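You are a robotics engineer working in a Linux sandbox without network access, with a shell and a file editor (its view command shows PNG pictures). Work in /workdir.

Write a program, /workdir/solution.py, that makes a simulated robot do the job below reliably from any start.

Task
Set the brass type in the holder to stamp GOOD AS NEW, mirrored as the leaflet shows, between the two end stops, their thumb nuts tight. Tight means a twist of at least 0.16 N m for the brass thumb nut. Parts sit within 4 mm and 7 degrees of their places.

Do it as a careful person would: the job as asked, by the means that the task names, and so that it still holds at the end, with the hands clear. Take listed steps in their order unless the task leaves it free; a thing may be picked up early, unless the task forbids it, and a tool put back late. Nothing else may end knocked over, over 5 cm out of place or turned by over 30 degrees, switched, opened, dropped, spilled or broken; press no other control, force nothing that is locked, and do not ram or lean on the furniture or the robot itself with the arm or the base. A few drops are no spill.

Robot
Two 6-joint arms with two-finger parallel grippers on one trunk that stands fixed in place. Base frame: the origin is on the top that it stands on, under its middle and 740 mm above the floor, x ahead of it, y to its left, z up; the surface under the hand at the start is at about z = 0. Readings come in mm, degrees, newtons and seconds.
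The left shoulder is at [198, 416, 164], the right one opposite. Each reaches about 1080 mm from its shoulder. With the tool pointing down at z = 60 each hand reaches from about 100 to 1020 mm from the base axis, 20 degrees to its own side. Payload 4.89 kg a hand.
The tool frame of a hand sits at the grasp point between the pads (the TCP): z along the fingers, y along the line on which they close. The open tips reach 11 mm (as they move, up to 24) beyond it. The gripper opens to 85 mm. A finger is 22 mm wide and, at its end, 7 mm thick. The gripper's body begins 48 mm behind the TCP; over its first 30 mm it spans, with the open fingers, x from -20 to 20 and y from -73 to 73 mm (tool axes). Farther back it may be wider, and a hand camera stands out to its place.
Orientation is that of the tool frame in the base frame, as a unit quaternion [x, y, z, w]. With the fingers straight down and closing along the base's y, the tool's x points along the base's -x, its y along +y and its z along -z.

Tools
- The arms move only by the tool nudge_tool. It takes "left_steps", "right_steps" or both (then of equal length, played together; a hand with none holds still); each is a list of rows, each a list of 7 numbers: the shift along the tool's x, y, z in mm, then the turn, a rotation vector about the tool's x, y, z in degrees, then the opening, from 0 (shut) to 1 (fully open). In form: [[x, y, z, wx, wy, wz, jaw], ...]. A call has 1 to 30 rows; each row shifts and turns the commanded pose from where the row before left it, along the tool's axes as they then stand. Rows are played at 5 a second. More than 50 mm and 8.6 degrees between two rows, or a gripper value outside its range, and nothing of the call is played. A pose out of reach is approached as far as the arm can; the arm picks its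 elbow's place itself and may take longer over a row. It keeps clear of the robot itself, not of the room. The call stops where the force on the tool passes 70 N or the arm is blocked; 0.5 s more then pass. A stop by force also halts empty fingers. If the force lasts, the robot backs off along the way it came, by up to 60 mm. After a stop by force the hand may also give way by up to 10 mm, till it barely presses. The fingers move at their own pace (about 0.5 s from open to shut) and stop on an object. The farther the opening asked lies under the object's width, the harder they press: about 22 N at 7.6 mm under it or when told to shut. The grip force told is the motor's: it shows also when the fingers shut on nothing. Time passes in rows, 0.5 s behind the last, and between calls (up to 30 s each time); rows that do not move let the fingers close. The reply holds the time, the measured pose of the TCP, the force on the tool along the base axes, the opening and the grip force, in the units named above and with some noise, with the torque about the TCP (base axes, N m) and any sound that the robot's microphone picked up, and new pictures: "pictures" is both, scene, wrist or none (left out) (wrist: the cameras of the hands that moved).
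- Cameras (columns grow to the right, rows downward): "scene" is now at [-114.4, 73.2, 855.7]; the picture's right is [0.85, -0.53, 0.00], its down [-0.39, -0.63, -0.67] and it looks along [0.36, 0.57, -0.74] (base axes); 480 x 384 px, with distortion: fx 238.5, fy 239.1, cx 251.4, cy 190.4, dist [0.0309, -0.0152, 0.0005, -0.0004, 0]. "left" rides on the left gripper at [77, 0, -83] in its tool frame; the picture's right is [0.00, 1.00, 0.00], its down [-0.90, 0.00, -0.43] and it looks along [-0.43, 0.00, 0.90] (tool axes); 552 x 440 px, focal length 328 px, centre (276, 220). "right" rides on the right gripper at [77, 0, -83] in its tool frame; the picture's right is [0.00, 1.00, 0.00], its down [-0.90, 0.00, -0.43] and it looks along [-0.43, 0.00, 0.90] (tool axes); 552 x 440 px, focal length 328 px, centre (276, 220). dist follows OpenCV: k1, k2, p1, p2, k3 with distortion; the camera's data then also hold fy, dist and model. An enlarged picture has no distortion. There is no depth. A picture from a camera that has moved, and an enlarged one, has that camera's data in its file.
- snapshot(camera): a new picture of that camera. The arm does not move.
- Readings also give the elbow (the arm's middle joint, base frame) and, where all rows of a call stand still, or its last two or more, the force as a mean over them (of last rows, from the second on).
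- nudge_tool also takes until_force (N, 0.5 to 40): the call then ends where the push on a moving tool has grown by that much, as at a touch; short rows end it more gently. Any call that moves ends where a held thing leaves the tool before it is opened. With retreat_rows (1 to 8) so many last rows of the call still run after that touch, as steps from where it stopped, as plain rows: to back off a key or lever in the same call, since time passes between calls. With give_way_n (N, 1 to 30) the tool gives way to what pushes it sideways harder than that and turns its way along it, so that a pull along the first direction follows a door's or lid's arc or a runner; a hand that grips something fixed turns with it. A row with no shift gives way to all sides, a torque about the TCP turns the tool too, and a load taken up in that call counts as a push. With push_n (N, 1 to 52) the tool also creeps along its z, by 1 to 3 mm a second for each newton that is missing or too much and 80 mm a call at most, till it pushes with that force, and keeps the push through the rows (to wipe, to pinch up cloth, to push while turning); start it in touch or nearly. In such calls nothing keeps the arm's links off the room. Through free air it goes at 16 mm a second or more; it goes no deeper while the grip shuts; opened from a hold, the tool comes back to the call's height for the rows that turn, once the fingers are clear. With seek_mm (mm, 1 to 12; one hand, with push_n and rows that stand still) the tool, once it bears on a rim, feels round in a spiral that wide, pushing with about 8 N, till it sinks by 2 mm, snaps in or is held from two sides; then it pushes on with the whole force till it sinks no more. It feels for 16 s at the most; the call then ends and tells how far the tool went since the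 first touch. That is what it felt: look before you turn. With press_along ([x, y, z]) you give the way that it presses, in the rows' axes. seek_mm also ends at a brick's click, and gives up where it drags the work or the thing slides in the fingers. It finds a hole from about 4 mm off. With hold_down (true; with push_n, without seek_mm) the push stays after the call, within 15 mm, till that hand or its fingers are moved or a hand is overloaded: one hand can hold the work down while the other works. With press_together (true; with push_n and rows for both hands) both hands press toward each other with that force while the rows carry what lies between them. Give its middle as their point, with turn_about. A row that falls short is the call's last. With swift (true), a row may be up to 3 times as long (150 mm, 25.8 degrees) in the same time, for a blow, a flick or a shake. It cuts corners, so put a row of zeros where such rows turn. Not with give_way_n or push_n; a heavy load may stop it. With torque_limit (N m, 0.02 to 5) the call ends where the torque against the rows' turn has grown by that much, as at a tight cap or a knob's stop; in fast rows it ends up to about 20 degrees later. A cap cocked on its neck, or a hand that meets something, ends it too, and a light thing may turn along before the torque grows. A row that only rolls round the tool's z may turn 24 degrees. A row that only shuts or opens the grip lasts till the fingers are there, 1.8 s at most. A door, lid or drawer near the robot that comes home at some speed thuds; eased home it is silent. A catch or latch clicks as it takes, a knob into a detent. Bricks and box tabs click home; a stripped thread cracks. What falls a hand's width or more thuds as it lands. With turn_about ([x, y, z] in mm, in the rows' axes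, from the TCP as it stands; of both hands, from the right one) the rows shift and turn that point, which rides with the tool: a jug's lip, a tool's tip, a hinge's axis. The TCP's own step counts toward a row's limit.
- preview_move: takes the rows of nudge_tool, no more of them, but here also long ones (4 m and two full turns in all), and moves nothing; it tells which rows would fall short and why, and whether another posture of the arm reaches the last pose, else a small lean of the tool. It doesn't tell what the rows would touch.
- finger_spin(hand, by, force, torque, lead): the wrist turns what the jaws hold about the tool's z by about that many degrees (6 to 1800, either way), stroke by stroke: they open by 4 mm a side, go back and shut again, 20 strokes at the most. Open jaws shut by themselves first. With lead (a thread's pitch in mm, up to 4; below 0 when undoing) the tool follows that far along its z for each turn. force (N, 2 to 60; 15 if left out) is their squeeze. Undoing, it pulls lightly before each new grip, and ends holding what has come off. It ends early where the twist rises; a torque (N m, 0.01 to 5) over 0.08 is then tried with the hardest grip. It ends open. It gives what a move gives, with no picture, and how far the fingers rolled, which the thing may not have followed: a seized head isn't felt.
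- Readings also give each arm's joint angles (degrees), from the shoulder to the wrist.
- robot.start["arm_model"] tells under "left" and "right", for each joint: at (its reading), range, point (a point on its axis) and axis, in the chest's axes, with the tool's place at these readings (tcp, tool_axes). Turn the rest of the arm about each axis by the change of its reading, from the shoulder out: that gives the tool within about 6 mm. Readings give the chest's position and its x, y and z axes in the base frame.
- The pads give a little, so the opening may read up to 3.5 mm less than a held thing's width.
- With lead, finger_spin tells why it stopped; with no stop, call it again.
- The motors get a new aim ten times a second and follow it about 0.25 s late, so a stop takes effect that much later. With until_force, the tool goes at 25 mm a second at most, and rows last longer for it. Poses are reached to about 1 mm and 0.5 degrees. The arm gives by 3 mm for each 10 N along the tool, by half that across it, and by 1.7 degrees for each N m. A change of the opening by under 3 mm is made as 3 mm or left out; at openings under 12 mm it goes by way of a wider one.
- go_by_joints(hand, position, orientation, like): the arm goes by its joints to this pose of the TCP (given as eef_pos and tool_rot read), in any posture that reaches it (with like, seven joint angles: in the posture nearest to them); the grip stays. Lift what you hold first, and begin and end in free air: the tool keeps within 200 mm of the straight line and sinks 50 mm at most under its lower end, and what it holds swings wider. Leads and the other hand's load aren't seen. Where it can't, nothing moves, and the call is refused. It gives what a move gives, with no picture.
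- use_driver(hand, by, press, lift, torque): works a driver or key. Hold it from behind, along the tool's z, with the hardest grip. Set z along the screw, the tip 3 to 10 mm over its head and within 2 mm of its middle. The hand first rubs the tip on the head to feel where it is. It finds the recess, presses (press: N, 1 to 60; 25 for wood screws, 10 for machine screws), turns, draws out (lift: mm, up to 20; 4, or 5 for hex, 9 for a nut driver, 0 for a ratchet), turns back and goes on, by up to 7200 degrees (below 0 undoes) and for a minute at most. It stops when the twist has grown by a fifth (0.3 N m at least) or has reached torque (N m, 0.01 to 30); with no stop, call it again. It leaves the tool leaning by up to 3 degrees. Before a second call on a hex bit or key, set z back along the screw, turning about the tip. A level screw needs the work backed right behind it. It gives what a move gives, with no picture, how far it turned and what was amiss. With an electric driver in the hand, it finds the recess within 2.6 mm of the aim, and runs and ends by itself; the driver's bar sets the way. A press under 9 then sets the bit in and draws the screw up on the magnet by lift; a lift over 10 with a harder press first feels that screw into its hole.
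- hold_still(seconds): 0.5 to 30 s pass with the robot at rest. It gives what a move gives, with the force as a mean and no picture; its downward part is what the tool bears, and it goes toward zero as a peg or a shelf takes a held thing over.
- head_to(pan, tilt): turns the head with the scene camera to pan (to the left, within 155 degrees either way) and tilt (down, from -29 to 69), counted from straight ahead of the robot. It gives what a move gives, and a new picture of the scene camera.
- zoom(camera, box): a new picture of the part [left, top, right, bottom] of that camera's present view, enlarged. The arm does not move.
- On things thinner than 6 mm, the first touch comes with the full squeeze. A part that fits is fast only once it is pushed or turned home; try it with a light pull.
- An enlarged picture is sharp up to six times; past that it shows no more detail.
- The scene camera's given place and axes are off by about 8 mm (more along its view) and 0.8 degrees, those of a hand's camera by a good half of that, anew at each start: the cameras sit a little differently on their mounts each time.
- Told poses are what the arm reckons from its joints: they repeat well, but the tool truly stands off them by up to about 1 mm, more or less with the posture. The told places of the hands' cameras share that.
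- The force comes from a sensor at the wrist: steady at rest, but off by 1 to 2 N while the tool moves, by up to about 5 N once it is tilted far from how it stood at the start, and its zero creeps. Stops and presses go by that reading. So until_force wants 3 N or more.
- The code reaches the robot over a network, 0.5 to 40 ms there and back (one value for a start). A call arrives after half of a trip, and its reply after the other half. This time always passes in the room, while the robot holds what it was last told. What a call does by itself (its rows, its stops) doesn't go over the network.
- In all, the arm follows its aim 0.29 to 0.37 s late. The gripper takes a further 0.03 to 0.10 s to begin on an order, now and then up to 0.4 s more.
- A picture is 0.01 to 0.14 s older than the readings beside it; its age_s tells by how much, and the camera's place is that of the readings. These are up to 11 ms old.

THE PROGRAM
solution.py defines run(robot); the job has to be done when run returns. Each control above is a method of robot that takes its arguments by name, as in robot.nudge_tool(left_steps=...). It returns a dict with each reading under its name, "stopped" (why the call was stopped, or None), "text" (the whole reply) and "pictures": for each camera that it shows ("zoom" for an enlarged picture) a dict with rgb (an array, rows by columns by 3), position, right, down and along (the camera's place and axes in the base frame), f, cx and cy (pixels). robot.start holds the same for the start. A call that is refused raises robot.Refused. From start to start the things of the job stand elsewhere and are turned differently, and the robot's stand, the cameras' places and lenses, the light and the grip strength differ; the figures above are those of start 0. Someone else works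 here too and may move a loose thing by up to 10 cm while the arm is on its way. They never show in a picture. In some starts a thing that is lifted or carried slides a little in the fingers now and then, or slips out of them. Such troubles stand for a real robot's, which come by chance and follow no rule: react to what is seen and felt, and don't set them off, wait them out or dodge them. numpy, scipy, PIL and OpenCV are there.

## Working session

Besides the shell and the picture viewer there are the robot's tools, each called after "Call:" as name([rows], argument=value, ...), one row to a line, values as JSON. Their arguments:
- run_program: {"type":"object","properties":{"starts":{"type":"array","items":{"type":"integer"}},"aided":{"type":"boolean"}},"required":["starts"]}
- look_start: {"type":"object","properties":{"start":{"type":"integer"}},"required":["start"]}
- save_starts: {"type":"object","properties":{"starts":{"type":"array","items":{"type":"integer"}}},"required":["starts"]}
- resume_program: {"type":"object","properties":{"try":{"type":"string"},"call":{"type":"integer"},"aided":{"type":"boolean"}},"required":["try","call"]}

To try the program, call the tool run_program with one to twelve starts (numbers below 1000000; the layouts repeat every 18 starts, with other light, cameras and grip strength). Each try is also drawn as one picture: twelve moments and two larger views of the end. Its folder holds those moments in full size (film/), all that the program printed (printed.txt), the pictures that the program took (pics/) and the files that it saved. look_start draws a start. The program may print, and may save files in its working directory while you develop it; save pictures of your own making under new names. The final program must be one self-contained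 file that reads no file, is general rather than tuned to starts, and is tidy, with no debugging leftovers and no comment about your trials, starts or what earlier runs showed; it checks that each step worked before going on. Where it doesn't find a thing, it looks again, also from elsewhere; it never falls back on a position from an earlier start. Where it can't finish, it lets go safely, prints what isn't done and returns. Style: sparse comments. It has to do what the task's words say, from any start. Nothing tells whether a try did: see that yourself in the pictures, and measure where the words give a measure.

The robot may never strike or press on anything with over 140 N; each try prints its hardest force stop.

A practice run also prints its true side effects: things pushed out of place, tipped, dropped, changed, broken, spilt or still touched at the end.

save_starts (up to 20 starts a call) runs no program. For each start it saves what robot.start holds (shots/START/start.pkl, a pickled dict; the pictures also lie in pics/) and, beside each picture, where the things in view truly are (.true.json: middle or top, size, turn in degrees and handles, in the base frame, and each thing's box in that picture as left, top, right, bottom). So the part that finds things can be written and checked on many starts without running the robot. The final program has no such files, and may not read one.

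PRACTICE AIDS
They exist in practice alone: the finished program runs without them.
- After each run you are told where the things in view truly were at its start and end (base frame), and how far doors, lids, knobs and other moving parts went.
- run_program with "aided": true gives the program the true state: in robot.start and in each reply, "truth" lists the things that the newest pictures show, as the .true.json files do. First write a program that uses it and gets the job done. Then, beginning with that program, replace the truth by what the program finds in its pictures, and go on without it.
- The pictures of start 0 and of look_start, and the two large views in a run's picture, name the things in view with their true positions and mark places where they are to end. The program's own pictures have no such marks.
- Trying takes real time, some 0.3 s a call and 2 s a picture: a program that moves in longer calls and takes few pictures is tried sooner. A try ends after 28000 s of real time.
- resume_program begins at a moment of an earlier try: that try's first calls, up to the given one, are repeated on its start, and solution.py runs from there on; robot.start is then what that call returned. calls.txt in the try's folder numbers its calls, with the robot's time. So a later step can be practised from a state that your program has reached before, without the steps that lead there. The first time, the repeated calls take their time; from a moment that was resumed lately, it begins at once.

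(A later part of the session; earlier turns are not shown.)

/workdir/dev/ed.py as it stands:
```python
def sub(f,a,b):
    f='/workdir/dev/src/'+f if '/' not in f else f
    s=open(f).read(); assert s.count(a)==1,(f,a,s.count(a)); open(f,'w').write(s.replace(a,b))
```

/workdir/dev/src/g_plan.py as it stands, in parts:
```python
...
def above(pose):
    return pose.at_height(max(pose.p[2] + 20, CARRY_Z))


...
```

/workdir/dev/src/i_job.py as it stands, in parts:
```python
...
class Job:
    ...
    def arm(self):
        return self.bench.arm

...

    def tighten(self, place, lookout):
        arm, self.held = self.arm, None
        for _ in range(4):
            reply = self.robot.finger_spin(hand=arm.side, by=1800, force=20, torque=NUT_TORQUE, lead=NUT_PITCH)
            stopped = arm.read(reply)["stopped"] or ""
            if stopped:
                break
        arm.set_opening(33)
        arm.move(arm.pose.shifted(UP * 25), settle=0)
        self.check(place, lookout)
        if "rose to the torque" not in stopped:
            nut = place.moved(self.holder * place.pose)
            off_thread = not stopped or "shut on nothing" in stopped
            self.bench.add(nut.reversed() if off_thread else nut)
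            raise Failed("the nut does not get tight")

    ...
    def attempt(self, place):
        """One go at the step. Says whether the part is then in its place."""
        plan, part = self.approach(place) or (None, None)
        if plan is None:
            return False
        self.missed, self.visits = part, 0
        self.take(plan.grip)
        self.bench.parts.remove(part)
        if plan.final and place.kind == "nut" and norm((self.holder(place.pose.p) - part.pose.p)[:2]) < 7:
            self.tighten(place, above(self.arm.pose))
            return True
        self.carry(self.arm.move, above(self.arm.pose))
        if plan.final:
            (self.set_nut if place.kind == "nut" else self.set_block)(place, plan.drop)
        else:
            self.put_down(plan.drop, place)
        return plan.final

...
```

```bash
cd /workdir/dev; cp -r src src_bak_027; python3 - <<'E'
from ed import sub
sub('i_job.py','def tighten(self, place, lookout):','def tighten(self, place, lookout, regripped=False):')
sub('i_job.py','''off_thread = not stopped or "shut on nothing" in stopped''','''off_thread = regripped and (not stopped or "shut on nothing" in stopped)''')
sub('i_job.py','self.tighten(place, above(self.arm.pose))','self.tighten(place, above(self.arm.pose), regripped=True)')
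E
cat src/a_base.py src/b_view.py src/c_arm.py
```

```text
"""Sets mirrored brass type in the holder, between two end stops held by thumb nuts."""
import itertools
from functools import cached_property, lru_cache

import cv2
import numpy as np
from scipy import ndimage
from scipy.spatial.transform import Rotation

UP = np.array([0.0, 0.0, 1.0])


def vec(*values):
    return np.array(values, float)


def norm(v):
    return float(np.linalg.norm(v))


def wrap(angle, period=360):
    return (angle + period / 2) % period - period / 2


def turn(rotvec):
    return cv2.Rodrigues(np.radians(np.asarray(rotvec, float)))[0]


def rz(angle):
    return turn([0, 0, angle])


def heading(v):
    return float(np.degrees(np.arctan2(v[1], v[0])))


def angle_between(a, b):
    return float(np.degrees(np.arccos(np.clip(np.dot(a, b) / norm(a) / norm(b), -1, 1))))


class Pose:
    def __init__(self, p=(0, 0, 0), R=None):
        self.p = np.array(p, float)
        self.R = np.eye(3) if R is None else np.array(R, float)

    def __call__(self, points):
        return np.asarray(points, float) @ self.R.T + self.p

    def __mul__(self, other):
        return Pose(self(other.p), self.R @ other.R)

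    def inv(self):
        return Pose(-self.R.T @ self.p, self.R.T)

    def shifted(self, by):
        return Pose(self.p + by, self.R)

    def at_height(self, z):
        return Pose([self.p[0], self.p[1], z], self.R)

    @property
    def yaw(self):
        return heading(self.R[:, 1]) - 90


def tool_axes(yaw, tilt=0.0):
    """Fingers down, camera side towards yaw; a positive tilt lifts the camera side."""
    return rz(yaw) @ np.diag([1.0, -1.0, -1.0]) @ turn([0, tilt, 0])


def yaw_tilt(R):
    yaw = heading(R[:, 1]) + 90
    level = tool_axes(yaw).T @ R
    return yaw, float(np.degrees(np.arctan2(level[0, 2], level[2, 2])))


class Failed(Exception):
    """A step did not work."""


# ---------------------------------------------------------------- pictures

WIDTH, HEIGHT = 552, 440
MOUNT = Pose([77, 0, -83], turn([0, -25.47, 0]) @ rz(90))
MOUNT_SIGMA = vec(4, 4, 6, 0.4, 0.4, 0.4)


def small_move(x):
    return Pose(x[:3], turn(x[3:6]))


class View:
    """A picture of a hand camera, with the arm's correction for that camera's mount."""

    def __init__(self, picture, arm):
        self.arm, self.opening = arm, arm.width
        self.raw = picture["rgb"]
        axes = np.column_stack([picture[k] for k in ("right", "down", "along")])
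        self.tool = Pose(arm.pose.p, Rotation.from_matrix(axes @ MOUNT.R.T).as_matrix())
        self.told = self.tool * MOUNT
        self.f, self.blurs, self.held = picture["f"], {}, []
        self.centre = vec(picture["cx"], picture["cy"]) - 0.5

    def camera(self, error=None):
        return self.told * small_move(self.arm.mount_error if error is None else error)

    def project(self, points, error=None):
        q = self.camera(error).inv()(points)
        return self.centre + self.f * q[..., :2] / np.maximum(q[..., 2:], 1.0)

    def on_plane(self, uv, z):
        cam = self.camera()
        xy = (np.asarray(uv, float) - self.centre) / self.f
        rays = np.concatenate([xy, np.ones_like(xy[..., :1])], -1) @ cam.R.T
        return cam.p + rays * (z - cam.p[2]) / np.minimum(rays[..., 2:], -1e-3)

    def scale(self, point):
        return self.f / max(self.camera().inv()(point)[2], 1.0)

    def inside(self, points, error=None, margin=5):
        uv = self.project(points, error)
        return (uv >= margin).all(-1) & (uv < vec(WIDTH, HEIGHT) - margin).all(-1)

    def shows(self, points):
        return self.inside(points) & (sample(self.gripper, self.project(points)) < 0.5)

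    def blurred(self, channel, sigma):
        if (channel, sigma) not in self.blurs:
            self.blurs[channel, sigma] = cv2.GaussianBlur(getattr(self, channel), (0, 0), sigma)
        return self.blurs[channel, sigma]

    def rectify(self, image, pose, half, step):
        """The image laid on the x-y plane of pose; rows run along x, columns along y."""
        n = np.round(np.broadcast_to(half, 2) / step).astype(int)
        cam = self.camera().inv() * pose
        K = np.array([[self.f, 0, self.centre[0]], [0, self.f, self.centre[1]], [0, 0, 1]])
        H = K @ np.column_stack([cam.R[:, 1] * step, cam.R[:, 0] * step, cam([*(-n * step), 0])])
        return cv2.warpPerspective(image, H, (2 * n[1] + 1, 2 * n[0] + 1),
                                   flags=cv2.INTER_LINEAR | cv2.WARP_INVERSE_MAP)

    @property
    def rgb(self):
        return cv2.GaussianBlur(self.raw.astype(np.float32), (0, 0), 0.7) * self.arm.white

    @cached_property
    def light(self):
        return np.log(self.rgb.mean(2) + 12)

    @cached_property
    def green(self):
        return self.rgb[..., 1].copy()

    @cached_property
    def red(self):
        r, g, b = cv2.split(self.rgb)
        return (r - np.maximum(g, b)) / (r + 25)

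    @cached_property
    def yellow(self):
        r, g, b = cv2.split(self.rgb)
        return (np.minimum(r, 1.45 * g) - b) / (r + 15)

    @cached_property
    def glare(self):
        """1 where brass mirrors a lamp and so loses its colour."""
        return ((cv2.blur(self.raw, (3, 3))[..., 0] > 240) & (self.yellow > 0.03)).astype(np.float32)

    @cached_property
    def gripper(self):
        mask = np.zeros((HEIGHT, WIDTH), np.uint8)
        for box in finger_boxes(self.opening) + self.held:
            cv2.fillConvexPoly(mask, outline(self.project(self.tool(box.corners(1.0)))), 1)
        return mask


def outline(uv):
    return cv2.convexHull(np.round(np.clip(uv, -9000, 9000)).astype(np.int32))


def sample(image, uv):
    uv = np.asarray(uv, float)
    flat = uv.reshape(-1, 2)
    values = ndimage.map_coordinates(image, [flat[:, 1], flat[:, 0]], np.float32, order=1, mode="nearest")
    return values.reshape(uv.shape[:-1])


def blobs(mask, least):
    count, labels, stats, _ = cv2.connectedComponentsWithStats(mask.astype(np.uint8))
    for i in range(1, count):
        if stats[i, cv2.CC_STAT_AREA] >= least:
            x, y, w, h = stats[i, :4]
            yield np.argwhere(labels[y:y + h, x:x + w] == i)[:, ::-1] + vec(x, y)


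class Box:
    def __init__(self, pose, size):
        self.pose, self.half = pose, np.array(size, float) / 2

    @classmethod
    def between(cls, low, high, frame=Pose()):
        low, high = np.array(low, float), np.array(high, float)
        return cls(frame * Pose((low + high) / 2), abs(high - low))

    def corners(self, grow=0.0):
        return self.pose(np.array(list(itertools.product((-1, 1), repeat=3))) * (self.half + grow))

    def distance(self, points):
        d = abs(self.pose.inv()(points)) - self.half
        return np.linalg.norm(np.maximum(d, 0), axis=-1) + np.minimum(d.max(-1), 0)

    def hides(self, points, eye):
        inv = self.pose.inv()
        start = inv(points)
        ray = inv(eye) - start
        ray = np.where(abs(ray) < 1e-9, 1e-9, ray)
        a, b = (-self.half - start) / ray, (self.half - start) / ray
        return np.maximum(np.minimum(a, b).max(-1), 0) < np.minimum(np.maximum(a, b).min(-1), 1)

    def skin(self, step):
        grid = [np.linspace(-h, h, int(2 * h / step) + 2) for h in self.half]
        points = np.stack(np.meshgrid(*grid), -1).reshape(-1, 3)
        return self.pose(points[(abs(points) >= self.half - 1e-6).any(1)])


def tip_reach(opening):
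    """How far the finger tips stand beyond the TCP."""
    return float(np.sqrt(57.15 ** 2 - (opening / 2 - 5) ** 2) - 32.6)


@lru_cache(64)
def finger_boxes(opening):
    y, z = opening / 2, tip_reach(opening)
    boxes = []
    for s in (-1, 1):
        boxes += [Box.between([-11, s * y, z - 38], [11, s * (y + 7), z]),
                  Box.between([-8, s * (y + 7), z - 38], [8, s * (y + 13), z - 8]),
                  Box.between([-18, s * y, z - 66], [18, s * (y + 30), z - 40])]
    return boxes


@lru_cache(64)
def gripper_boxes(opening):
    side = max(45, opening / 2 + 31)
    return finger_boxes(opening) + [Box.between([-20, -side, -78], [20, side, -48]),
                                    Box.between([-42, -45, -190], [42, 45, -78]),
                                    Box.between([40, -22, -125], [100, 22, -72])]


class Edges:
    """Points on a model's edges. Seen from outside, the channel is higher on the left where sign is 1."""

    def __init__(self):
        self.points, self.tangents = np.zeros((0, 3)), np.zeros((0, 3))
        self.signs, self.channels = np.zeros(0), np.zeros(0, "U8")

    def add(self, points, tangents, channel, sign):
        self.points = np.vstack([self.points, points])
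        self.tangents = np.vstack([self.tangents, np.broadcast_to(tangents, points.shape)])
        self.signs = np.append(self.signs, [sign] * len(points))
        self.channels = np.append(self.channels, [channel] * len(points))
        return self

    def line(self, a, b, count, channel="light", sign=0, trim=1.0):
        a, b = np.array(a, float), np.array(b, float)
        along = (b - a) / norm(b - a)
        return self.add(np.linspace(a + trim * along, b - trim * along, count), along, channel, sign)

    def circle(self, centre, radius, count, channel="light", sign=0):
        a = np.arange(count) * 2 * np.pi / count
        ring = np.column_stack([np.cos(a), np.sin(a), 0 * a])
        return self.add(np.array(centre) + radius * ring, np.cross(UP, ring), channel, sign)

    def where(self, keep):
        out = Edges()
        for name, value in vars(self).items():
            setattr(out, name, value[keep])
        return out


def find_edges(view, edges, pose, error, reach):
    """The image edge nearest to each model point: which were found, where, and their normals."""
    points = pose(edges.points)
    uv = view.project(points, error)
    along = view.project(pose(edges.points + 0.1 * edges.tangents), error) - uv
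    along /= np.linalg.norm(along, axis=1, keepdims=True) + 1e-9
    normal = np.column_stack([along[:, 1], -along[:, 0]])
    scale = view.scale(points.mean(0))
    span = int(max(reach * scale, 2) * 2) + 3
    s = np.arange(-span, span + 1) / 2
    across = uv[:, None, None] + s[:, None, None] * normal[:, None, None]
    across = across + vec(-2, 0, 2)[:, None] * along[:, None, None]
    profile = sample(view.light, across).mean(2)
    linear = np.exp(profile)
    for channel in set(edges.channels) - {"light"}:
        rows = edges.channels == channel
        profile[rows] = sample(getattr(view, channel), across[rows]).mean(2)
        linear[rows] *= profile[rows]
    slope, steep = profile[:, 4:] - profile[:, :-4], linear[:, 4:] - linear[:, :-4]
    rows, last = np.arange(len(uv)), slope.shape[1] - 1
    best = (np.where(edges.signs[:, None] == 0, abs(slope), slope * edges.signs[:, None])
            * (1 - 0.5 * (s[2:-2] / s[-1]) ** 2)).argmax(1)
    signs = np.where(edges.signs == 0, np.sign(slope[rows, best]), edges.signs)
    found = (slope[rows, best] * signs > 0.04) & (best > 0) & (best < last) & view.inside(points, error)
    for _ in range(5):
        best = np.clip(best, 1, last - 1)
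        a, b, c = (steep[rows, best + k] * signs for k in (-1, 0, 1))
        offset = s[best + 2] + 0.25 * np.clip((a - c) / np.minimum(a - 2 * b + c, -1e-6), -2, 2)
        best = best + np.argmax([b, a, c], 0).choose([0, -1, 1])
    return found, uv + offset[:, None] * normal, normal, scale


def fit_edges(sights, x0, sigma, reaches):
    """Fits x so that the edges lie on those in the pictures. A sight is (view, edges, place), where
    place(x) gives the model's pose and the mount's error. Returns x and the share of edges that match."""
    x0, sigma = np.array(x0, float), np.array(sigma, float)
    x = x0.copy()
    sights = [s for s in sights if len(s[1].points)]
    if not sights:
        return x, 0.0
    for reach in reaches:
        hits = [find_edges(view, edges, *place(x), reach) for view, edges, place in sights]

        def misses(x):
            out = []
            for (view, edges, place), (found, uv, normal, scale) in zip(sights, hits):
                pose, error = place(x)
                miss = (view.project(pose(edges.points[found]), error) - uv[found]) * normal[found]
                out.append(miss.sum(1) / scale)
            return np.concatenate(out)

        r = misses(x)
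        J = np.column_stack([(misses(x + 0.01 * e) - r) / 0.01 for e in np.eye(len(x))])
        step = np.zeros(len(x))
        for width in (reach, reach / 2, reach / 3, reach / 4, reach / 4):
            w = 1 / (1 + ((r + J @ step) / width) ** 2) ** 2 / 0.3 ** 2
            step = -np.linalg.solve((J.T * w) @ J + np.diag(sigma ** -2), (J.T * w) @ r + (x - x0) * sigma ** -2)
        x += step
    near = max(0.35, 1.0 / hits[0][3])
    return x, float((abs(misses(x)) < near).sum() / sum(len(s[1].points) for s in sights))


# ---------------------------------------------------------------- arms

CARRY_Z, HIGH_Z = 92, 370
FOCAL = 327.5


class Arm:
    def __init__(self, robot, side):
        self.robot, self.side = robot, side
        self.outward = 1 if side == "left" else -1
        model = robot.start["arm_model"][side]
        chest = Pose(robot.start["chest position"], np.array(robot.start["chest axes"]).T)
        used = [i for i, (low, high) in enumerate(model["range"]) if high > low]
        self.used = used
        self.q_model = np.array(model["at"])[used]
        self.limits = np.array(model["range"])[used]
        self.axes = np.array(model["axis"])[used] @ chest.R.T
        self.pivots = chest(model["point"])[used]
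        self.base = self.pivots[0, :2]
        self.read(robot.start)
        self.tool_model = self.pose
        self.jaw = min(self.width / 85, 1.0)
        self.mount_error = np.zeros(6)
        self.white = np.ones(3, np.float32)
        self.calibrated = self.parked = False

    def read(self, reply):
        side = self.side
        self.pose = Pose(reply[side + "_eef_pos"], Rotation.from_quat(reply[side + "_tool_rot"]).as_matrix())
        self.width = float(reply[side + "_grip_width"])
        self.q = np.array(reply[side + "_joint angles"], float)[self.used]
        return reply

    @property
    def flipped(self):
        return bool(self.q[4] < 0)

    def forward(self, q):
        pose, axes, pivots = Pose(), [], []
        for axis, pivot, angle in zip(self.axes, self.pivots, q - self.q_model):
            axes.append(pose.R @ axis)
            pivots.append(pose(pivot))
            R = turn(axis * angle)
            pose = pose * Pose(pivot - R @ pivot, R)
        return pose * self.tool_model, np.array(axes), np.array(pivots)

    def bearing(self, p):
        """The direction of the arm's plane when the upright tool is over p."""
        d = p[:2] - self.base
        return heading(d) + self.outward * np.degrees(np.arcsin(min(134 / norm(d), 0.95)))

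    def joints(self, goal, flipped=False):
        """The joint angles for goal, or None when it is out of the arm's range."""
        q = vec(-self.outward * self.bearing(goal.p), 10, 110, -60 if flipped else 120, -90 if flipped else 90, 0)
        q[5] = wrap(self.outward * (yaw_tilt(goal.R)[0] - 180) + q[0] + 180 * flipped)
        for _ in range(25):
            pose, axes, pivots = self.forward(q)
            miss = np.r_[goal.p - pose.p, 200 * cv2.Rodrigues(goal.R @ pose.R.T)[0].ravel()]
            if norm(miss) < 0.5:
                q[5] = wrap(q[5])
                inside = (q > self.limits[:, 0] + 3).all() and (q < self.limits[:, 1] - 3).all()
                return q if inside and q[2] > 14 and (q[4] < 0) == flipped else None
            J = np.vstack([np.cross(axes, pose.p - pivots).T, 200 * axes.T])
            step = np.degrees(np.linalg.solve(J.T @ J + 25 * np.eye(6), J.T @ miss))
            q = q + step * min(1, 25 / abs(step).max())
        return None

    def rows(self, poses):
        last, rows = self.pose, []
        for pose in poses:
            step = last.inv() * pose
            rows.append([*step.p.tolist(), *np.degrees(cv2.Rodrigues(step.R)[0].ravel()).tolist(), float(self.jaw)])
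            last = pose
        return rows

    def play(self, poses, settle=2, **options):
        """Moves through the poses, one to a row. Returns why it stopped, or None."""
        poses = list(poses) + [poses[-1]] * settle
        while poses:
            rows = self.rows(divided(self.pose, poses[0], 49, 8.5)[:-1] + poses)
            poses = poses[30 - (len(rows) - len(poses)):]
            stopped = self.read(self.robot.nudge_tool(**{self.side + "_steps": rows[:30]}, **options))["stopped"]
            if stopped:
                return stopped
        return None

    def move(self, goal, step=40, settle=2, **options):
        return self.play(divided(self.pose, goal, step, 8), settle, **options)

    def set_opening(self, opening):
        self.jaw = float(np.clip(opening / 85, 0, 1))
        self.play([self.pose], settle=3)

    def rest(self):
        self.read(self.robot.hold_still(seconds=0.5))

    def line(self, a, b, via):
        """Points from a to b, by way of the given ones or else round the bases and the mast."""
        s = np.linspace(0, 1, 60)
        if len(via):
            corners = np.vstack([a, via, b])[:, :2]
            length = np.r_[0, np.cumsum(np.linalg.norm(np.diff(corners, axis=0), axis=1) + 1e-6)]
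            x, y = (np.interp(s, length / length[-1], c) for c in corners.T)
            return np.column_stack([x, y, a[2] + s * (b[2] - a[2])])
        for bulge in range(0, 200, 20):
            line = a + np.outer(s, b - a) + np.outer(np.sin(np.pi * s), [bulge, 0, 0])
            if all(np.linalg.norm(line[:, :2] - c, axis=1).min() > min(r, norm(a[:2] - c), norm(b[:2] - c)) - 1
                   for c, r in ((self.base, 260), (vec(0, 0), 210), (self.base * [1, -1], 220))):
                break
        return line

    def route(self, start, goal, roll, via):
        """Poses from start to goal, turning the way round that the wrist's roll asks for."""
        a, b = start.p, goal.p
        (yaw0, tilt0), (yaw1, tilt1) = yaw_tilt(start.R), yaw_tilt(goal.R)
        twist = wrap(yaw1 - self.bearing(b) - yaw0 + self.bearing(a))
        twist += 360 * round((self.outward * roll - twist) / 360)
        poses = [Pose(p, tool_axes(yaw0 - self.bearing(a) + self.bearing(p) + twist * k, tilt0 + (tilt1 - tilt0) * k))
                 for p, k in zip(self.line(a, b, via), np.linspace(0, 1, 60))]
        return thinned(poses)

    def path(self, goal, level=CARRY_Z, via=(), start=None):
        """Up to the level, across and down to goal. None when goal is out of range."""
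        q0 = self.q if start is None else self.joints(start, self.flipped)
        q1 = self.joints(goal, self.flipped)
        if q0 is None or q1 is None:
            return None
        start = start or self.pose
        a, b = start.at_height(max(start.p[2], level)), goal.at_height(max(goal.p[2], level))
        poses = divided(start, a, 40, 8) if a.p[2] > start.p[2] + 1 else []
        poses += self.route(a, b, q1[5] - q0[5], via)
        return poses + (divided(b, goal, 40, 8) if b.p[2] > goal.p[2] + 1 else [])

    def allows(self, poses):
        """Asks the robot whether it can go through these poses, with the fingers as they stand."""
        keep = np.unique(np.linspace(0, len(poses) - 1, 30).round().astype(int))
        rows = self.rows([poses[i] for i in keep])
        try:
            return "fall short" not in self.robot.preview_move(**{self.side + "_steps": rows})["text"]
        except self.robot.Refused:
            return False

    def find_path(self, goal, then=(), level=CARRY_Z, via=()):
        wide = [(self.pose.p + goal.p) / 2 + [80, 0, 0]]
        ways = [via, (), wide] if len(via) else [(), wide]
        for height, way in itertools.product(sorted({level, CARRY_Z}, reverse=True), ways):
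            poses = self.path(goal, height, way)
            if poses is None or self.allows(poses + list(then)):
                return poses
        return None

    def travel(self, goal, level=CARRY_Z, via=()):
        poses = self.find_path(goal, level=level, via=via)
        if poses is None:
            raise Failed(f"the {self.side} arm finds no way to {goal.p.round()}")
        self.follow(poses)

    def follow(self, poses):
        stopped = self.play(poses)
        if not stopped and 1.5 < norm(self.pose.p - poses[-1].p) < 25:
            stopped = self.move(poses[-1])
        if stopped or norm(self.pose.p - poses[-1].p) > 4:
            raise Failed(f"the {self.side} arm fell short of {poses[-1].p.round()}: {stopped}")

    def rise(self, z):
        if self.pose.p[2] < z - 1:
            self.move(self.pose.at_height(z))

    def swing(self):
        """An arc round the left base, from the bench to behind the robot."""
        return [Pose([*(self.base + (rz(a) @ [450, 0, 0])[:2]), 400], tool_axes(a + 160)) for a in range(45, 151, 5)]

    def park(self):
        self.set_wrist(False)
        if self.side == "left":
            self.travel(self.swing()[0], HIGH_Z)
            self.follow(self.swing()[1:])
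        else:
            self.travel(Pose([420, -330, 400], tool_axes(180)), HIGH_Z)
        self.parked = True

    def unpark(self):
        if self.parked and self.side == "left":
            self.follow(self.swing()[-2::-1])
        self.parked = False

    def set_wrist(self, flipped):
        """The flipped wrist lets the left hand work close to its own base."""
        if flipped == self.flipped:
            return
        point = vec(*self.base, 0) + [270, 180, 130]
        there = Pose(point, tool_axes(self.bearing(point) + 270))
        self.travel(there)
        like = np.insert(self.joints(there, flipped), 2, 0)
        self.read(self.robot.go_by_joints(hand=self.side, position=there.p.tolist(), like=like.tolist(),
                                          orientation=Rotation.from_matrix(there.R).as_quat().tolist()))
        if flipped != self.flipped:
            raise Failed("the wrist did not turn over")

    def snap(self):
        return View(self.robot.snapshot(camera=self.side)["pictures"][self.side], self)

    def zoom(self, uv, times):
        half = vec(WIDTH, HEIGHT) / times / 2
        centre = np.clip(uv, half, vec(WIDTH, HEIGHT) - half)
        box = [int(round(v)) for v in (*(centre - half), *(centre + half))]
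        return View(self.robot.zoom(camera=self.side, box=box)["pictures"]["zoom"], self)

    def zoom_on(self, point, span):
        """An enlarged picture about span millimetres high, round the point."""
        q = (self.pose * MOUNT * small_move(self.mount_error)).inv()(point)
        uv = vec(WIDTH, HEIGHT) / 2 + FOCAL * q[:2] / max(q[2], 1)
        return self.zoom(uv, float(np.clip(HEIGHT * q[2] / FOCAL / span, 1.02, 5)))


def divided(start, goal, step, turn_step):
    rotvec = np.degrees(cv2.Rodrigues(start.R.T @ goal.R)[0].ravel())
    n = int(max(1, np.ceil(norm(goal.p - start.p) / step), np.ceil(norm(rotvec) / turn_step)))
    return [Pose(start.p + (goal.p - start.p) * k / n, start.R @ turn(rotvec * k / n)) for k in range(1, n + 1)]


def thinned(poses):
    """As few of the poses as the limits of a row allow."""
    kept = [poses[0]]
    for pose, following in zip(poses[1:], poses[2:]):
        step = kept[-1].inv() * following
        if norm(step.p) > 47 or np.degrees(norm(cv2.Rodrigues(step.R)[0])) > 8.3:
            kept += divided(kept[-1], pose, 47, 8.3)
    return kept[1:] + divided(kept[-1], poses[-1], 47, 8.3)


def looking_at(point, yaw, distance, tilt=0.0, slant=15.0):
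    """The tool's pose that has the point at that distance from the camera, slant degrees off the tool's z."""
    ray = vec(-np.sin(np.radians(slant)), 0, np.cos(np.radians(slant)))
    R = tool_axes(yaw, tilt)
    return Pose(point - R @ (MOUNT.p + distance * ray), R)
```

```bash
cd /workdir/dev; cat src/d_holder.py src/e_calib.py src/f_parts.py
```

```text
# ---------------------------------------------------------------- the holder
# Its frame stands on the bench: x across the channel, away from the red strip; y along it, to the left.

PLATE_Z, FLOOR_Z, LOW_RAIL_Z, HIGH_RAIL_Z, STUD_Z, STRIP_Z = 8.0, 22.0, 26.0, 32.0, 43.0, 8.45
STUD_Y, LINE_END, HOLDER_END = 133.3, 95.3, 151.4


def strip_edges():
    corners = [[-33.1, -100, STRIP_Z], [-23, -100, STRIP_Z], [-23, 100, STRIP_Z], [-33.1, 100, STRIP_Z]]
    edges = Edges()
    for i, count in enumerate((8, 30, 8, 30)):
        edges.line(corners[i], corners[(i + 1) % 4], count, "red", 1)
    return edges


def holder_edges():
    edges = strip_edges()
    for s in (-1, 1):
        edges.circle([0, s * STUD_Y, STUD_Z], 2.05, 20, sign=-1)
        for x in (12.45, 20.1):
            edges.line([s * x, -LINE_END, HIGH_RAIL_Z], [s * x, LINE_END, HIGH_RAIL_Z], 30)
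        for t in (-1, 1):
            edges.circle([s * 28, t * 135, 10.8], 3, 12, sign=1)
            for x in (12.45, 20.1):
                edges.line([s * x, t * (LINE_END + 4), LOW_RAIL_Z], [s * x, t * HOLDER_END, LOW_RAIL_Z], 10)
            for y, z in ((LINE_END, HIGH_RAIL_Z), (HOLDER_END, LOW_RAIL_Z)):
                edges.line([s * 12.45, t * y, z], [s * 20.1, t * y, z], 4)
    return edges


def holder_boxes(holder):
    boxes = [Box.between([-36, -HOLDER_END, 0], [36, HOLDER_END, PLATE_Z], holder),
             Box.between([-20, -HOLDER_END, 0], [20, HOLDER_END, FLOOR_Z], holder)]
    for s in (-1, 1):
        boxes += [Box.between([s * 12.5, -HOLDER_END, 0], [s * 20, HOLDER_END, LOW_RAIL_Z - 0.1], holder),
                  Box.between([s * 12.5, -LINE_END, 0], [s * 20, LINE_END, HIGH_RAIL_Z - 0.1], holder),
                  Box.between([-3, s * STUD_Y - 3, 0], [3, s * STUD_Y + 3, STUD_Z - 0.1], holder)]
    return boxes


@lru_cache(None)
def holder_skin():
    return np.vstack([box.skin(3) for box in holder_boxes(Pose())])


def unhidden(view, points, boxes):
    eye, seen = view.camera().p, view.shows(points)
    nearer = points + 0.4 * (eye - points) / np.linalg.norm(eye - points, axis=1, keepdims=True)
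    for box in boxes:
        seen &= ~box.hides(nearer, eye)
    return seen


def in_sight(view, edges, pose, boxes=()):
    return edges.where(unhidden(view, pose(edges.points), boxes))


def adjusted(pose, x):
    """The pose shifted by x[:3] along its own axes and turned by x[3] about its z."""
    return pose * Pose(x[:3], rz(x[3]))


def spot_holder(view):
    """The holder's pose from its red strip, or None."""
    found = []
    for uv in itertools.chain(*(blobs(view.red > level, 120) for level in (0.2, 0.32))):
        points = view.on_plane(uv, STRIP_Z)[:, :2]
        centre = points.mean(0)
        along = np.linalg.svd(points - centre, full_matrices=False)[2][0]
        length, width = (points - centre) @ along, (points - centre) @ vec(along[1], -along[0])
        if not (180 < np.ptp(length) < 235 and 5 < np.ptp(width) < 30):
            continue
        centre += along * (length.max() + length.min()) / 2
        for side, shift in itertools.product((0, 180), (24, 28, 32)):
            pose = Pose([*centre, 0], rz(heading(along) - 90 + side)) * Pose([shift, 0, 0])
            for edges, reaches in ((strip_edges(), (8, 5, 3)), (holder_edges(), (1.5, 1.2))):
                sight = (view, in_sight(view, edges, pose, holder_boxes(pose)), lambda x: (adjusted(pose, x), None))
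                x, share = fit_edges([sight], np.zeros(4), [9, 9, 6, 3], reaches)
                pose = adjusted(pose, x)
            if len(sight[1].points) > 150:
                found.append((share, pose))
    share, pose = max(found, key=lambda f: f[0], default=(0, None))
    return pose if share > 0.45 else None


# ---------------------------------------------------------------- camera calibration


def pad_edges(opening):
    y, tip = opening / 2 + 0.07, tip_reach(opening) + (0.55 if opening > 60 else 0)
    top = tip - 37.4
    edges = Edges()
    for s in (-1, 1):
        edges.line([11, s * (y + 6.6), top], [11, s * (y + 6.6), tip - 3], 14)
        edges.line([11, s * (y + 1.55), top], [11, s * (y + 1.55), tip - 3], 14, sign=-s)
        edges.line([11, s * (y + 1.55), top], [11, s * (y + 6.6), top], 6, sign=s, trim=0.7)
        edges.line([-11, s * y, top], [-11, s * y, tip - 4], 14, sign=s)
        edges.line([-7, s * y, tip], [7, s * y, tip], 8, sign=s)
        edges.line([10, s * (y + 0.5), tip - 2], [10, s * (y + 6.6), tip - 2], 6, sign=s)
        edges.line([-11, s * y, top], [-11, s * (y + 2), top], 3, sign=-s, trim=0.5)
    return edges


def edge_score(view, edges, pose, shifts, blur):
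    """How well the edges lie on those in the picture, for each shift of the pose."""
    points = pose(edges.points)
    along = view.project(pose(edges.points + 0.1 * edges.tangents)) - view.project(points)
    along /= np.linalg.norm(along, axis=1, keepdims=True) + 1e-9
    width = max(blur * view.scale(points.mean(0)), 1.0)
    across = width * np.column_stack([along[:, 1], -along[:, 0]])
    uv = view.project(points + shifts[:, None])
    score = np.zeros(len(shifts))
    for channel in set(edges.channels):
        rows = edges.channels == channel
        image = view.blurred(channel, round(width / 2, 1))
        slope = sample(image, uv[:, rows] + across[rows]) - sample(image, uv[:, rows] - across[rows])
        score += np.tanh(np.where(edges.signs[rows] == 0, abs(slope), slope * edges.signs[rows]) / 0.25).sum(1)
    return score / max(len(points), 1)


def grid(*axes):
    return np.stack(np.meshgrid(*axes, indexing="ij"), -1).reshape(-1, len(axes))


def balance_white(view):
    """Gains that make the bench's top a mid grey."""
    pixels = cv2.blur(view.raw.astype(np.float32), (5, 5))[:280:4, ::4].reshape(-1, 3) + 1
    pixels = pixels[pixels.min(1) > np.percentile(pixels.min(1), 50)]
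    view.arm.white = (170 / np.median(pixels, 0)).astype(np.float32)


def calibrate(arm):
    """Finds how the camera sits on its mount from the edges of the finger pads, against several backgrounds."""
    start, best = arm.pose, (0.0, None)
    arm.set_opening(85)
    balance_white(arm.snap())
    for yaw in (0, 60, -60, 120, -120):
        pose = Pose(start.p, rz(yaw) @ start.R)
        if arm.find_path(pose):
            arm.jaw = 1.0
            arm.travel(pose)
            views = [arm.zoom([u, 345], 2.2) for u in (120, WIDTH - 120)]
            arm.set_opening(30)
            error, share = fit_mount(views + [arm.zoom([WIDTH / 2, 330], 1.8)])
            best = max(best, (share, error), key=lambda fit: fit[0])
            if share > 0.93:
                break
    if best[0] < 0.55:
        raise Failed(f"the {arm.side} camera does not show the fingers clearly")
    arm.mount_error, arm.calibrated = best[1], True


def fit_mount(views):
    near = views[-1]
    shifts = grid(np.arange(-14, 14.1, 1.4), np.arange(-14, 14.1, 1.4), np.arange(-24, 24.1, 3))
    score = edge_score(near, pad_edges(near.opening), near.tool, -shifts @ near.told.R.T, 1.2)
    first = np.r_[shifts[score.argmax()], 0, 0, 0]
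    sights = [(v, pad_edges(v.opening).where(v.inside(v.tool(pad_edges(v.opening).points), first)),
               lambda x, v=v: (v.tool, x)) for v in views]
    x, _ = fit_edges(sights[-1:], first, MOUNT_SIGMA, (1.5, 1.2, 1))
    return fit_edges(sights, np.r_[x[:3], 0, 0, 0], MOUNT_SIGMA, (1.5, 1.2, 1, 0.7, 0.5, 0.4))


# ---------------------------------------------------------------- parts
# A part's frame sits at its middle and is parallel to the holder's once the part is set.

LETTERS = dict(G=19, O=20, D=18, A=17, S=14, N=16, E=15, W=24, I=12, L=13, M=22)
SIZES = {kind: vec(21, width, 23) for kind, width in LETTERS.items()}
SIZES.update(space=vec(21, 12, 19), stop=vec(21, 50, 11), nut=vec(23.3, 23.3, 11))
RELIEF, HOLE_Y, BOARD_Z = 2.5, -13.0, 8.0
LEVEL = np.cos(np.radians(6))

# Outlines of the mirrored glyphs, in tenths of a millimetre.
GLYPHS = {
    "G": "-64,-55 -52,-66 -37,-74 -8,-80 28,-76 56,-62 70,-46 81,-16 82,22 72,60 36,61 36,51 56,49 66,31 70,7 "
         "68,-8 62,-22 52,-31 38,-38 24,-42 -8,-43 -36,-39 -58,-27 -68,-13 -71,12 -65,31 -21,31 -16,12 -8,12 -8,80 "
         "-16,80 -20,66 -72,65 -81,28 -82,-8 -78,-32",
    "O": "-62,-62 -51,-72 -33,-81 -13,-85 16,-85 35,-81 50,-74 65,-62 79,-35 82,-21 82,16 78,35 64,62 53,71 29,82 "
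         "7,85 -16,84 -37,79 -57,67 -67,56 -78,33 -82,-1 -78,-34 -72,-48 / -71,-3 -68,17 -58,31 -40,40 -16,44 "
         "22,44 48,38 63,27 71,6 70,-12 66,-23 59,-31 45,-40 20,-45 -18,-45 -45,-39 -55,-34 -64,-25",
    "D": "-82,-74 -73,-75 -69,-56 39,-55 70,-56 75,-75 82,-75 82,13 77,36 66,53 44,68 11,75 -27,73 -40,69 -59,59 "
         "-73,42 -81,21 / -69,7 -61,24 -41,35 -2,39 27,37 48,30 62,18 69,3 70,-20 -67,-21",
    "A": "-82,-69 -74,-70 -70,-60 82,-14 82,14 -69,60 -74,70 -82,70 -82,14 -74,12 -70,27 -28,16 -28,-31 -29,-36 "
         "-68,-47 -71,-46 -74,-32 -82,-31 / -15,-28 -14,11 57,-10 -14,-31",
    "S": "-76,-54 -31,-54 -32,-45 -55,-41 -60,-38 -67,-25 -71,-12 -71,5 -66,18 -59,26 -46,30 -34,28 -25,21 -4,-29 "
         "8,-44 27,-53 41,-54 59,-51 73,-39 81,-20 83,11 78,44 39,43 40,35 63,28 70,11 71,-4 67,-18 60,-26 45,-29 "
         "37,-25 31,-18 12,28 -4,47 -18,54 -35,55 -53,52 -62,47 -74,35 -82,15 -83,-16",
    "N": "-82,-65 -74,-64 -70,-49 -22,-48 68,-49 72,-50 74,-64 82,-65 82,-22 -21,38 70,38 74,22 82,22 82,65 74,64 "
         "72,52 68,49 -82,49 -82,40 49,-37 -70,-38 -74,-22 -82,-22",
    "E": "-82,-60 -74,-59 -70,-43 67,-42 72,-44 74,-59 82,-60 82,52 41,51 42,44 68,39 70,-10 68,-12 8,-11 8,22 "
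         "26,26 26,34 -24,34 -24,26 -5,22 -6,-12 -68,-12 -68,44 -66,47 -38,52 -36,60 -82,59",
    "W": "-82,-46 70,-92 74,-104 82,-105 82,-42 74,-42 72,-57 68,-58 -24,-28 68,6 68,19 -24,52 69,77 72,76 74,61 "
         "82,59 82,105 74,105 72,94 -82,51 -82,39 16,3 -80,-32",
    "I": "-83,-34 -74,-34 -70,-16 62,-16 70,-16 74,-34 82,-35 83,34 74,34 70,16 -33,16 -70,16 -74,34 -82,35",
    "L": "-83,-49 -75,-50 -71,-37 -67,-36 66,-36 71,-37 73,-48 83,-49 83,6 74,5 69,-11 -68,-11 -70,-10 -70,20 "
         "-68,36 -34,43 -33,50 -82,47",
    "M": "-82,-95 -73,-94 -69,-77 70,-77 74,-95 83,-94 82,-40 -25,-1 82,39 83,95 74,95 70,77 -69,77 -73,94 -82,94 "
         "-82,27 -73,27 -69,45 55,44 -82,-8 -81,-14 54,-64 -67,-65 -71,-64 -74,-47 -81,-46",
}


def strokes(kind):
    return [np.array([pair.split(",") for pair in loop.split()], float) / 10 for loop in GLYPHS[kind].split("/")]


@lru_cache(None)
def glyph_image(kind, step):
    """The glyph's share of each cell, and which cells lie on the face."""
    n, fine = int(17 / step), 8
    size = (2 * n + 1) * fine
    ink, face = np.zeros((2, size, size), np.uint8)

    def cells(xy):
        return np.round(np.array(xy)[:, ::-1] * fine / step + (size - 1) / 2).astype(np.int32)

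    cv2.fillPoly(ink, [cells(loop) for loop in strokes(kind)], 255)
    cv2.fillPoly(face, [cells(vec([-1, -1], [1, -1], [1, 1], [-1, 1]) * (SIZES[kind][:2] / 2 - 0.5))], 255)
    ink, face = (cv2.resize(a, (2 * n + 1,) * 2, interpolation=cv2.INTER_AREA) / np.float32(255) for a in (ink, face))
    return cv2.GaussianBlur(ink, (0, 0), 0.6), face


@lru_cache(None)
def block_edges(kind, sides, face_up):
    """The edges seen from the given side (-1, 0 or 1) along each of the part's axes."""
    high = SIZES[kind] / 2
    low, top = -high, high[2]
    high = high - UP * RELIEF * (kind in LETTERS)
    edges = Edges()
    for i, j in itertools.permutations(range(3), 2):
        k = 3 - i - j
        for s in (-1, 1) if sides[i] else ():
            inner, inked = sides[j] == s, kind in LETTERS and sides[2] == 1
            if inner and i < j:
                continue
            a, b = low.copy(), high.copy()
            a[i] = b[i] = (high if sides[i] > 0 else low)[i]
            a[j] = b[j] = (high if s > 0 else low)[j]
            left = int(np.cross(np.eye(3)[i] * sides[i], np.eye(3)[k])[j] * -s)
            count = int((b[k] - a[k]) / 2.2)
            if (inked and i == 2) or (kind == "stop" and not inner):
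                edges.line(a, b, count, "light", -left, 1.5)
            else:
                edges.line(a, b, count // 2 + 1, "light", 0, 2)
                if not inner:
                    edges.line(a, b, count, "yellow", left, 1.5)
    if kind == "stop" and sides[2]:
        edges.circle([0, HOLE_Y, top * sides[2]], 3.6, 28)
    if kind in LETTERS and sides[2] == 1 and face_up:
        for loop in strokes(kind):
            for a, b in zip(loop, np.roll(loop, -1, 0)):
                if norm(b - a) > 1.5:
                    edges.line([*a, top], [*b, top], int(norm(b - a) / 2) + 1, "light", 1, 0.7)
    return edges


def nut_edges(eye):
    radius, top = SIZES["nut"][0] / 2, SIZES["nut"][2] / 2 * np.sign(eye[2])
    sign = int(np.sign(top))
    near = Edges().circle([0, 0, top], radius, 48, "yellow", sign)
    far = Edges().circle([0, 0, -top], radius, 48, "yellow", sign)
    edges = Edges().circle([0, 0, top], radius, 24).circle([0, 0, top], 3.0, 16)
    for ring, way in ((near, -1), (far, 1)):
        ring = ring.where(way * (ring.points[:, :2] @ eye[:2] - radius ** 2) > 0)
        edges.add(ring.points, ring.tangents, "yellow", sign)
    return edges


@lru_cache(None)
def facets(kind):
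    """Points on the part's body, with their outward normals scaled by the area that each stands for."""
    size = SIZES[kind] - UP * RELIEF * (kind in LETTERS)
    if kind == "nut":
        ring = Edges().circle([0, 0, 0], 1, 16).points
        sides = [(ring * size / 2 + UP * z, ring * np.pi * size[0] * size[2] / 32) for z in (-2.7, 2.7)]
        ends = [(ring * r + UP * s * size[2] / 2, 0 * ring + UP * s * np.pi * size[0] ** 2 / 128)
                for r in (6, 10) for s in (-1, 1)]
        return tuple(np.vstack(column) for column in zip(*sides, *ends))
    cells = grid([0.5], *[np.linspace(-0.4, 0.4, 5)] * 2)
    points = np.vstack([np.roll(cells * [s, 1, 1], i, 1) for i in range(3) for s in (-1, 1)])
    normals = np.where(abs(points) == 0.5, 2 * points, 0) * size.prod() / size / len(cells)
    return points * size - UP * RELIEF / 2 * (kind in LETTERS), normals


class Part:
    def __init__(self, kind, pose, score=0.0):
        self.kind, self.pose, self.score = kind, pose, score
        self.size = SIZES[kind]
        self.eyes, self.rivals = [], []
        self.fallen = False

    def moved(self, pose):
        return Part(self.kind, pose, self.score)

    def seen_from(self, eye):
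        if all(norm(eye - other) > 80 for other in self.eyes):
            self.eyes = self.eyes + [eye]

    @property
    def clear(self):
        return self.score > (0.5 if self.kind in LETTERS else 0.6)

    @property
    def sure(self):
        return self.clear and len(self.eyes) > 1

    @property
    def box(self):
        return Box(self.pose, self.size)

    @property
    def height(self):
        return float(np.ptp(self.hull() @ self.pose.R[2]) if self.kind == "nut" else abs(self.pose.R[2]) @ self.size)

    @property
    def ground(self):
        """The height of what it rests on."""
        z = self.pose.p[2] - self.height / 2
        return min((0.0, BOARD_Z, FLOOR_Z, HIGH_RAIL_Z, z), key=lambda level: abs(level - z) + 3 * (level == z))

    def twins(self):
        """The poses that serve just as well. A nut takes the thread only one way up."""
        turns = {"space": [[0, 0, 180], [0, 180, 0], [180, 0, 0]], "O": [[0, 0, 180]], "stop": [[0, 180, 0]]}
        if self.kind == "nut":
            first = heading(self.pose.R[2]) if abs(self.pose.R[2, 2]) < LEVEL else 0
            return [self.pose * Pose(R=rz(first + a)) for a in range(0, 360, 30)]
        return [self.pose] + [self.pose * Pose(R=turn(t)) for t in turns.get(self.kind, [])]

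    def reversed(self):
        """The part with its ends changed round, or the nut with its faces."""
        return self.moved(self.pose * Pose(R=turn([180, 0, 0]) if self.kind == "nut" else rz(180)))

    @property
    def face_up(self):
        return self.kind in LETTERS and bool(self.pose.R[2, 2] > 0.9)

    @property
    def upright(self):
        return any(pose.R[2, 2] > LEVEL for pose in self.twins())

    @property
    def turns_to_go(self):
        """The quarter turns that it lacks to stand upright."""
        return round(1 - max(pose.R[2, 2] for pose in self.twins()))

    def settled(self):
        """The part, standing flat on the bench on the face that is lowest."""
        up = max(np.vstack([self.pose.R.T, -self.pose.R.T]), key=lambda axis: axis[2])
        axis = np.cross(up, UP)
        part = self.moved(Pose(self.pose.p, turn(axis * angle_between(up, UP) / (norm(axis) + 1e-9)) @ self.pose.R))
        return part.moved(part.pose.at_height(part.height / 2))

    def hull(self):
        """Its corners, in its own frame."""
        if self.kind == "nut":
            radius, _, top = self.size / 2
            return Edges().circle([0, 0, -top], radius, 16).circle([0, 0, top], radius, 16).points
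        return np.minimum(Box(Pose(), self.size).corners(), self.size / 2 - UP * RELIEF * (self.kind in LETTERS))

    def edges(self, view, boxes=()):
        eye = self.pose.inv()(view.camera().p)
        if self.kind == "nut":
            edges = nut_edges(eye)
        else:
            sides = np.sign(eye) * (abs(eye) > self.size / 2 + 0.03 * norm(eye))
            edges = block_edges(self.kind, tuple(int(s) for s in sides), self.face_up)
        return in_sight(view, edges, self.pose, boxes)

    def glyph_match(self, view):
        ink, face = glyph_image(self.kind, 0.5)
        seen = view.rectify(view.light, self.pose * Pose(UP * (self.size[2] / 2 - 0.6)), 17, 0.5)[face > 0.9]
        return float(np.clip(np.corrcoef(seen + 1e-4 * ink[face > 0.9], ink[face > 0.9])[0, 1] / 0.92, 0, 1.1) ** 2)

    def likeness(self, view, boxes=()):
        """From 0 to 1: whether its faces have the right colours in the picture."""
        points, normals = facets(self.kind)
        eye = self.pose.inv()(view.camera().p)
        facing = normals @ eye > 0.3 * norm(eye) * np.linalg.norm(normals, axis=1)
        seen = facing & unhidden(view, self.pose(points), boxes)
        if seen.sum() < 10:
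            return 0.0
        if self.face_up:
            return self.glyph_match(view)
        uv = view.project(self.pose(points[seen]))
        yellow, light = sample(view.yellow, uv), sample(view.light, uv)
        if self.kind == "stop":
            return float(((yellow < 0.25) & (light < 4.9)).mean())
        brass = np.clip((yellow - 0.35) / 0.2 + 3 * sample(view.glare, uv), 0, 1)
        if self.kind not in LETTERS:
            return float(brass.mean() ** 0.5)
        faces, values = np.sign(normals[seen]) @ [1, 2, 3], []
        for face in set(faces):
            ink = ((yellow < 0.38) & (light < 4.5))[faces == face]
            if len(ink) > 9 and face == 3:
                values.append(min(ink.mean() / 0.35, 1) * (0.85 + 0.25 * self.glyph_match(view)))
            elif len(ink) > 9:
                grazing = 1.6 - 3.2 * abs(eye[int(abs(face)) - 1]) / norm(eye)
                values.append(max(min(1.4 - 2.5 * ink.mean(), brass[faces == face].mean() ** 0.25), grazing))
        return float(max(min(values, default=0), 0))

    def fitted(self, view, sigma=(4, 4, 1, 0, 0, 8), reaches=(2, 1.5, 1, 0.7, 0.5), frame=None, boxes=()):
        """The part, shifted and turned along the frame's axes to lie on its edges in the picture."""
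        about = Pose(self.pose.p, frame)
        local = about.inv() * self.pose
        sight = (view, self.edges(view, boxes), lambda x: (about * small_move(x) * local, None))
        x, share = fit_edges([sight], np.zeros(6), np.maximum(sigma, 1e-3), reaches)
        part = self.moved(about * small_move(x) * local)
        part.score = share * part.likeness(view, boxes) * min(len(sight[1].points) / 50, 1)
        return part


def apart(a, b):
    return norm(a.pose.p[:2] - b.pose.p[:2])


def attitudes(kind):
    """The ways in which a part other than a letter can lie."""
    return [turn(t) for t in ([0, 0, 0], [0, 90, 0], [90, 0, 0])[:dict(space=3, stop=2, nut=1)[kind]]]


def grounds_under(view, uv, holder):
    """The heights on which a thing in that place of the picture may rest: bench, wooden board or holder."""
    grounds = []
    for z, inner, outer in ((PLATE_Z, 22, 40), (FLOOR_Z, 0, 14), (HIGH_RAIL_Z, 0, 22)):
        x, y, _ = abs(holder.inv()(view.on_plane(uv, z + 15)))
        grounds += [z] * bool(inner <= x < outer and y < HOLDER_END + 5)
    if grounds and grounds != [PLATE_Z]:
        return grounds
    ring = Edges().circle(view.on_plane(uv, 14), 23, 48).points
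    ring = view.project(ring[view.shows(ring)])
    yellow = sample(view.yellow, ring)[sample(view.light, ring) > 4.3]
    wood, grey = ((yellow > 0.25) & (yellow < 0.6)).sum(), (yellow < 0.25).sum()
    return [0.0] * bool(3 * grey >= wood) + (grounds or [BOARD_Z] * bool(3 * wood >= grey))


@lru_cache(None)
def glyph_bank():
    names, inks, faces = [], [], []
    for kind, yaw in itertools.product(LETTERS, range(0, 360, 6)):
        ink, face = (cv2.warpAffine(a, cv2.getRotationMatrix2D((17, 17), yaw, 1), (35, 35)).ravel()
                     for a in glyph_image(kind, 1.0))
        ink = ink - face @ ink / face.sum()
        names.append((kind, yaw))
        inks.append(face * ink / np.sqrt(face @ ink ** 2))
        faces.append(face)
    return names, np.array(inks), np.array(faces)


def glyph_spots(view):
    """Places in the picture with thin bright yellowish strokes on a dark ground."""
    scale = view.scale(view.on_plane([WIDTH / 2, HEIGHT / 2], 27))
    shrink = min(2.0 / scale, 1.0)
    light, yellow = (cv2.resize(a, None, fx=shrink, fy=shrink, interpolation=cv2.INTER_AREA)
                     for a in (view.light, view.yellow))
    k = scale * shrink
    ground = cv2.morphologyEx(light, cv2.MORPH_OPEN, np.ones((int(3.2 * k) * 2 + 1,) * 2))
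    bright = (light - ground > 0.45) & (ground < 4.7) & (yellow > 0.2)
    ink = cv2.GaussianBlur(bright.astype(np.float32), (0, 0), 6 * k)
    peaks = (ink > 0.1) & (ink == cv2.dilate(ink, np.ones((int(6 * k) * 2 + 1,) * 2)))
    spots = np.argwhere(peaks)[:, ::-1] / shrink
    return spots[sample(view.gripper, spots) < 0.5]


def read_letter(view, uv, ground):
    """The upright letter at that place of the picture, or None."""
    top = view.on_plane(uv, ground + 23)
    patch = view.rectify(view.blurred("green", round(0.3 * view.scale(top), 1) + 0.1), Pose(top), 23, 1.0)
    windows = np.lib.stride_tricks.sliding_window_view(patch - patch.mean(), (35, 35)).reshape(-1, 35 * 35).T
    names, inks, faces = glyph_bank()
    spread = faces @ windows ** 2 - (faces @ windows) ** 2 / faces.sum(1, keepdims=True)
    match = inks @ windows / np.sqrt(np.maximum(spread, 0) + 1e3)
    tried = []
    for i in np.argsort(-match.max(1))[:40]:
        kind, yaw = names[i]
        fresh = all(p.kind != kind or abs(wrap(p.pose.yaw - yaw)) > 30 for p in tried)
        if fresh and match[i].max() > max(0.6, match.max() - 0.12) and len(tried) < 4:
            shift = np.array(divmod(match[i].argmax(), 13)) - 6
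            tried.append(Part(kind, Pose(top + [*shift, -11.5], rz(yaw))).fitted(view, reaches=(1.2, 1, 0.7, 0.5)))
    return max(tried, key=lambda p: p.likeness(view) + 0.3 * p.score, default=None)


def match_outline(view, uv, ground, kinds):
    """Parts of these kinds, lying so that their outline is like that of the patch of pixels."""
    eye = view.camera().p
    ways = Edges().circle([0, 0, 0], 1, 24).points[:, :2]
    extent = (view.on_plane(outline(uv)[:, 0], ground)[:, :2] @ ways.T).max(0)
    spins = np.array([rz(yaw) for yaw in range(0, 360, 6)])
    guesses = []
    for kind in kinds:
        for R, top_only in itertools.product(attitudes(kind), (False, True) if kind == "space" else (False,)):
            part = Part(kind, Pose(R=R))
            centre = view.on_plane(uv.mean(0), ground + part.height / 2)
            corners = part.pose(part.hull())
            rays = centre + corners[(corners[:, 2] > 0) | (not top_only)] @ spins.transpose(0, 2, 1) - eye
            miss = extent - ((eye + rays * (ground - eye[2]) / rays[..., 2:])[..., :2] @ ways.T).max(1)
            shifts = miss @ ways / 12
            miss -= shifts @ ways.T
            cost = miss.std(1) + 0.5 * abs(miss.mean(1))
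            lowest = np.flatnonzero((cost <= np.roll(cost, 1)) & (cost < np.roll(cost, -1)))
            lowest = lowest[np.argsort(cost[lowest])][:1 if kind == "nut" else 2]
            guesses += [(cost[i], part.moved(Pose(centre + [*shifts[i], 0], spins[i] @ R))) for i in lowest]
    least = min(cost for cost, _ in guesses)
    return [part for cost, part in guesses if cost < min(least + 0.6, 2.5)]


def patches(view):
    """Patches of pixels that may be brass parts or end stops, with the kinds they may be."""
    area = view.scale(view.on_plane([WIDTH / 2, HEIGHT / 2], 10)) ** 2
    free = view.gripper == 0
    masks = [(view.yellow + view.glare > level, ["space", "nut"]) for level in (0.3, 0.56)]
    masks += [((view.light < level) & (view.yellow < 0.3), ["stop"]) for level in (4.2, 4.55, 4.85)]
    for mask, kinds in masks:
        for uv in blobs(cv2.morphologyEx((mask & free).astype(np.uint8), cv2.MORPH_OPEN, np.ones((3, 3))), 100 * area):
            if len(uv) < 2500 * area:
                yield uv, kinds


def find_parts(view, holder, expected=()):
    """The loose parts that the picture shows, but for letters that have fallen over."""
    found = [read_letter(view, uv, z) for uv in glyph_spots(view) for z in grounds_under(view, uv, holder)]
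    found = [p for p in found if p and p.score > 0.4]
    shapes = [outline(view.project(p.box.corners(2))) for p in found]
    for uv, kinds in patches(view):
        if all(cv2.pointPolygonTest(shape, uv.mean(0), False) < 0 for shape in shapes):
            for z in grounds_under(view, uv.mean(0), holder):
                found += [p.fitted(view) for p in match_outline(view, uv, z, kinds)]
    found += [p.fitted(view) for p in expected if view.inside(p.pose.p)]
    found += [p.reversed().fitted(view) for p in found if p.kind == "stop" and p.score > 0.3]
    parts, skin = [], holder(holder_skin())
    for part in sorted(found, key=lambda p: -p.score):
        if part.score > 0.4 and all(apart(part, p) > 11 for p in parts) and part.box.distance(skin).min() > -2.5:
            parts.append(part)
    return parts
```

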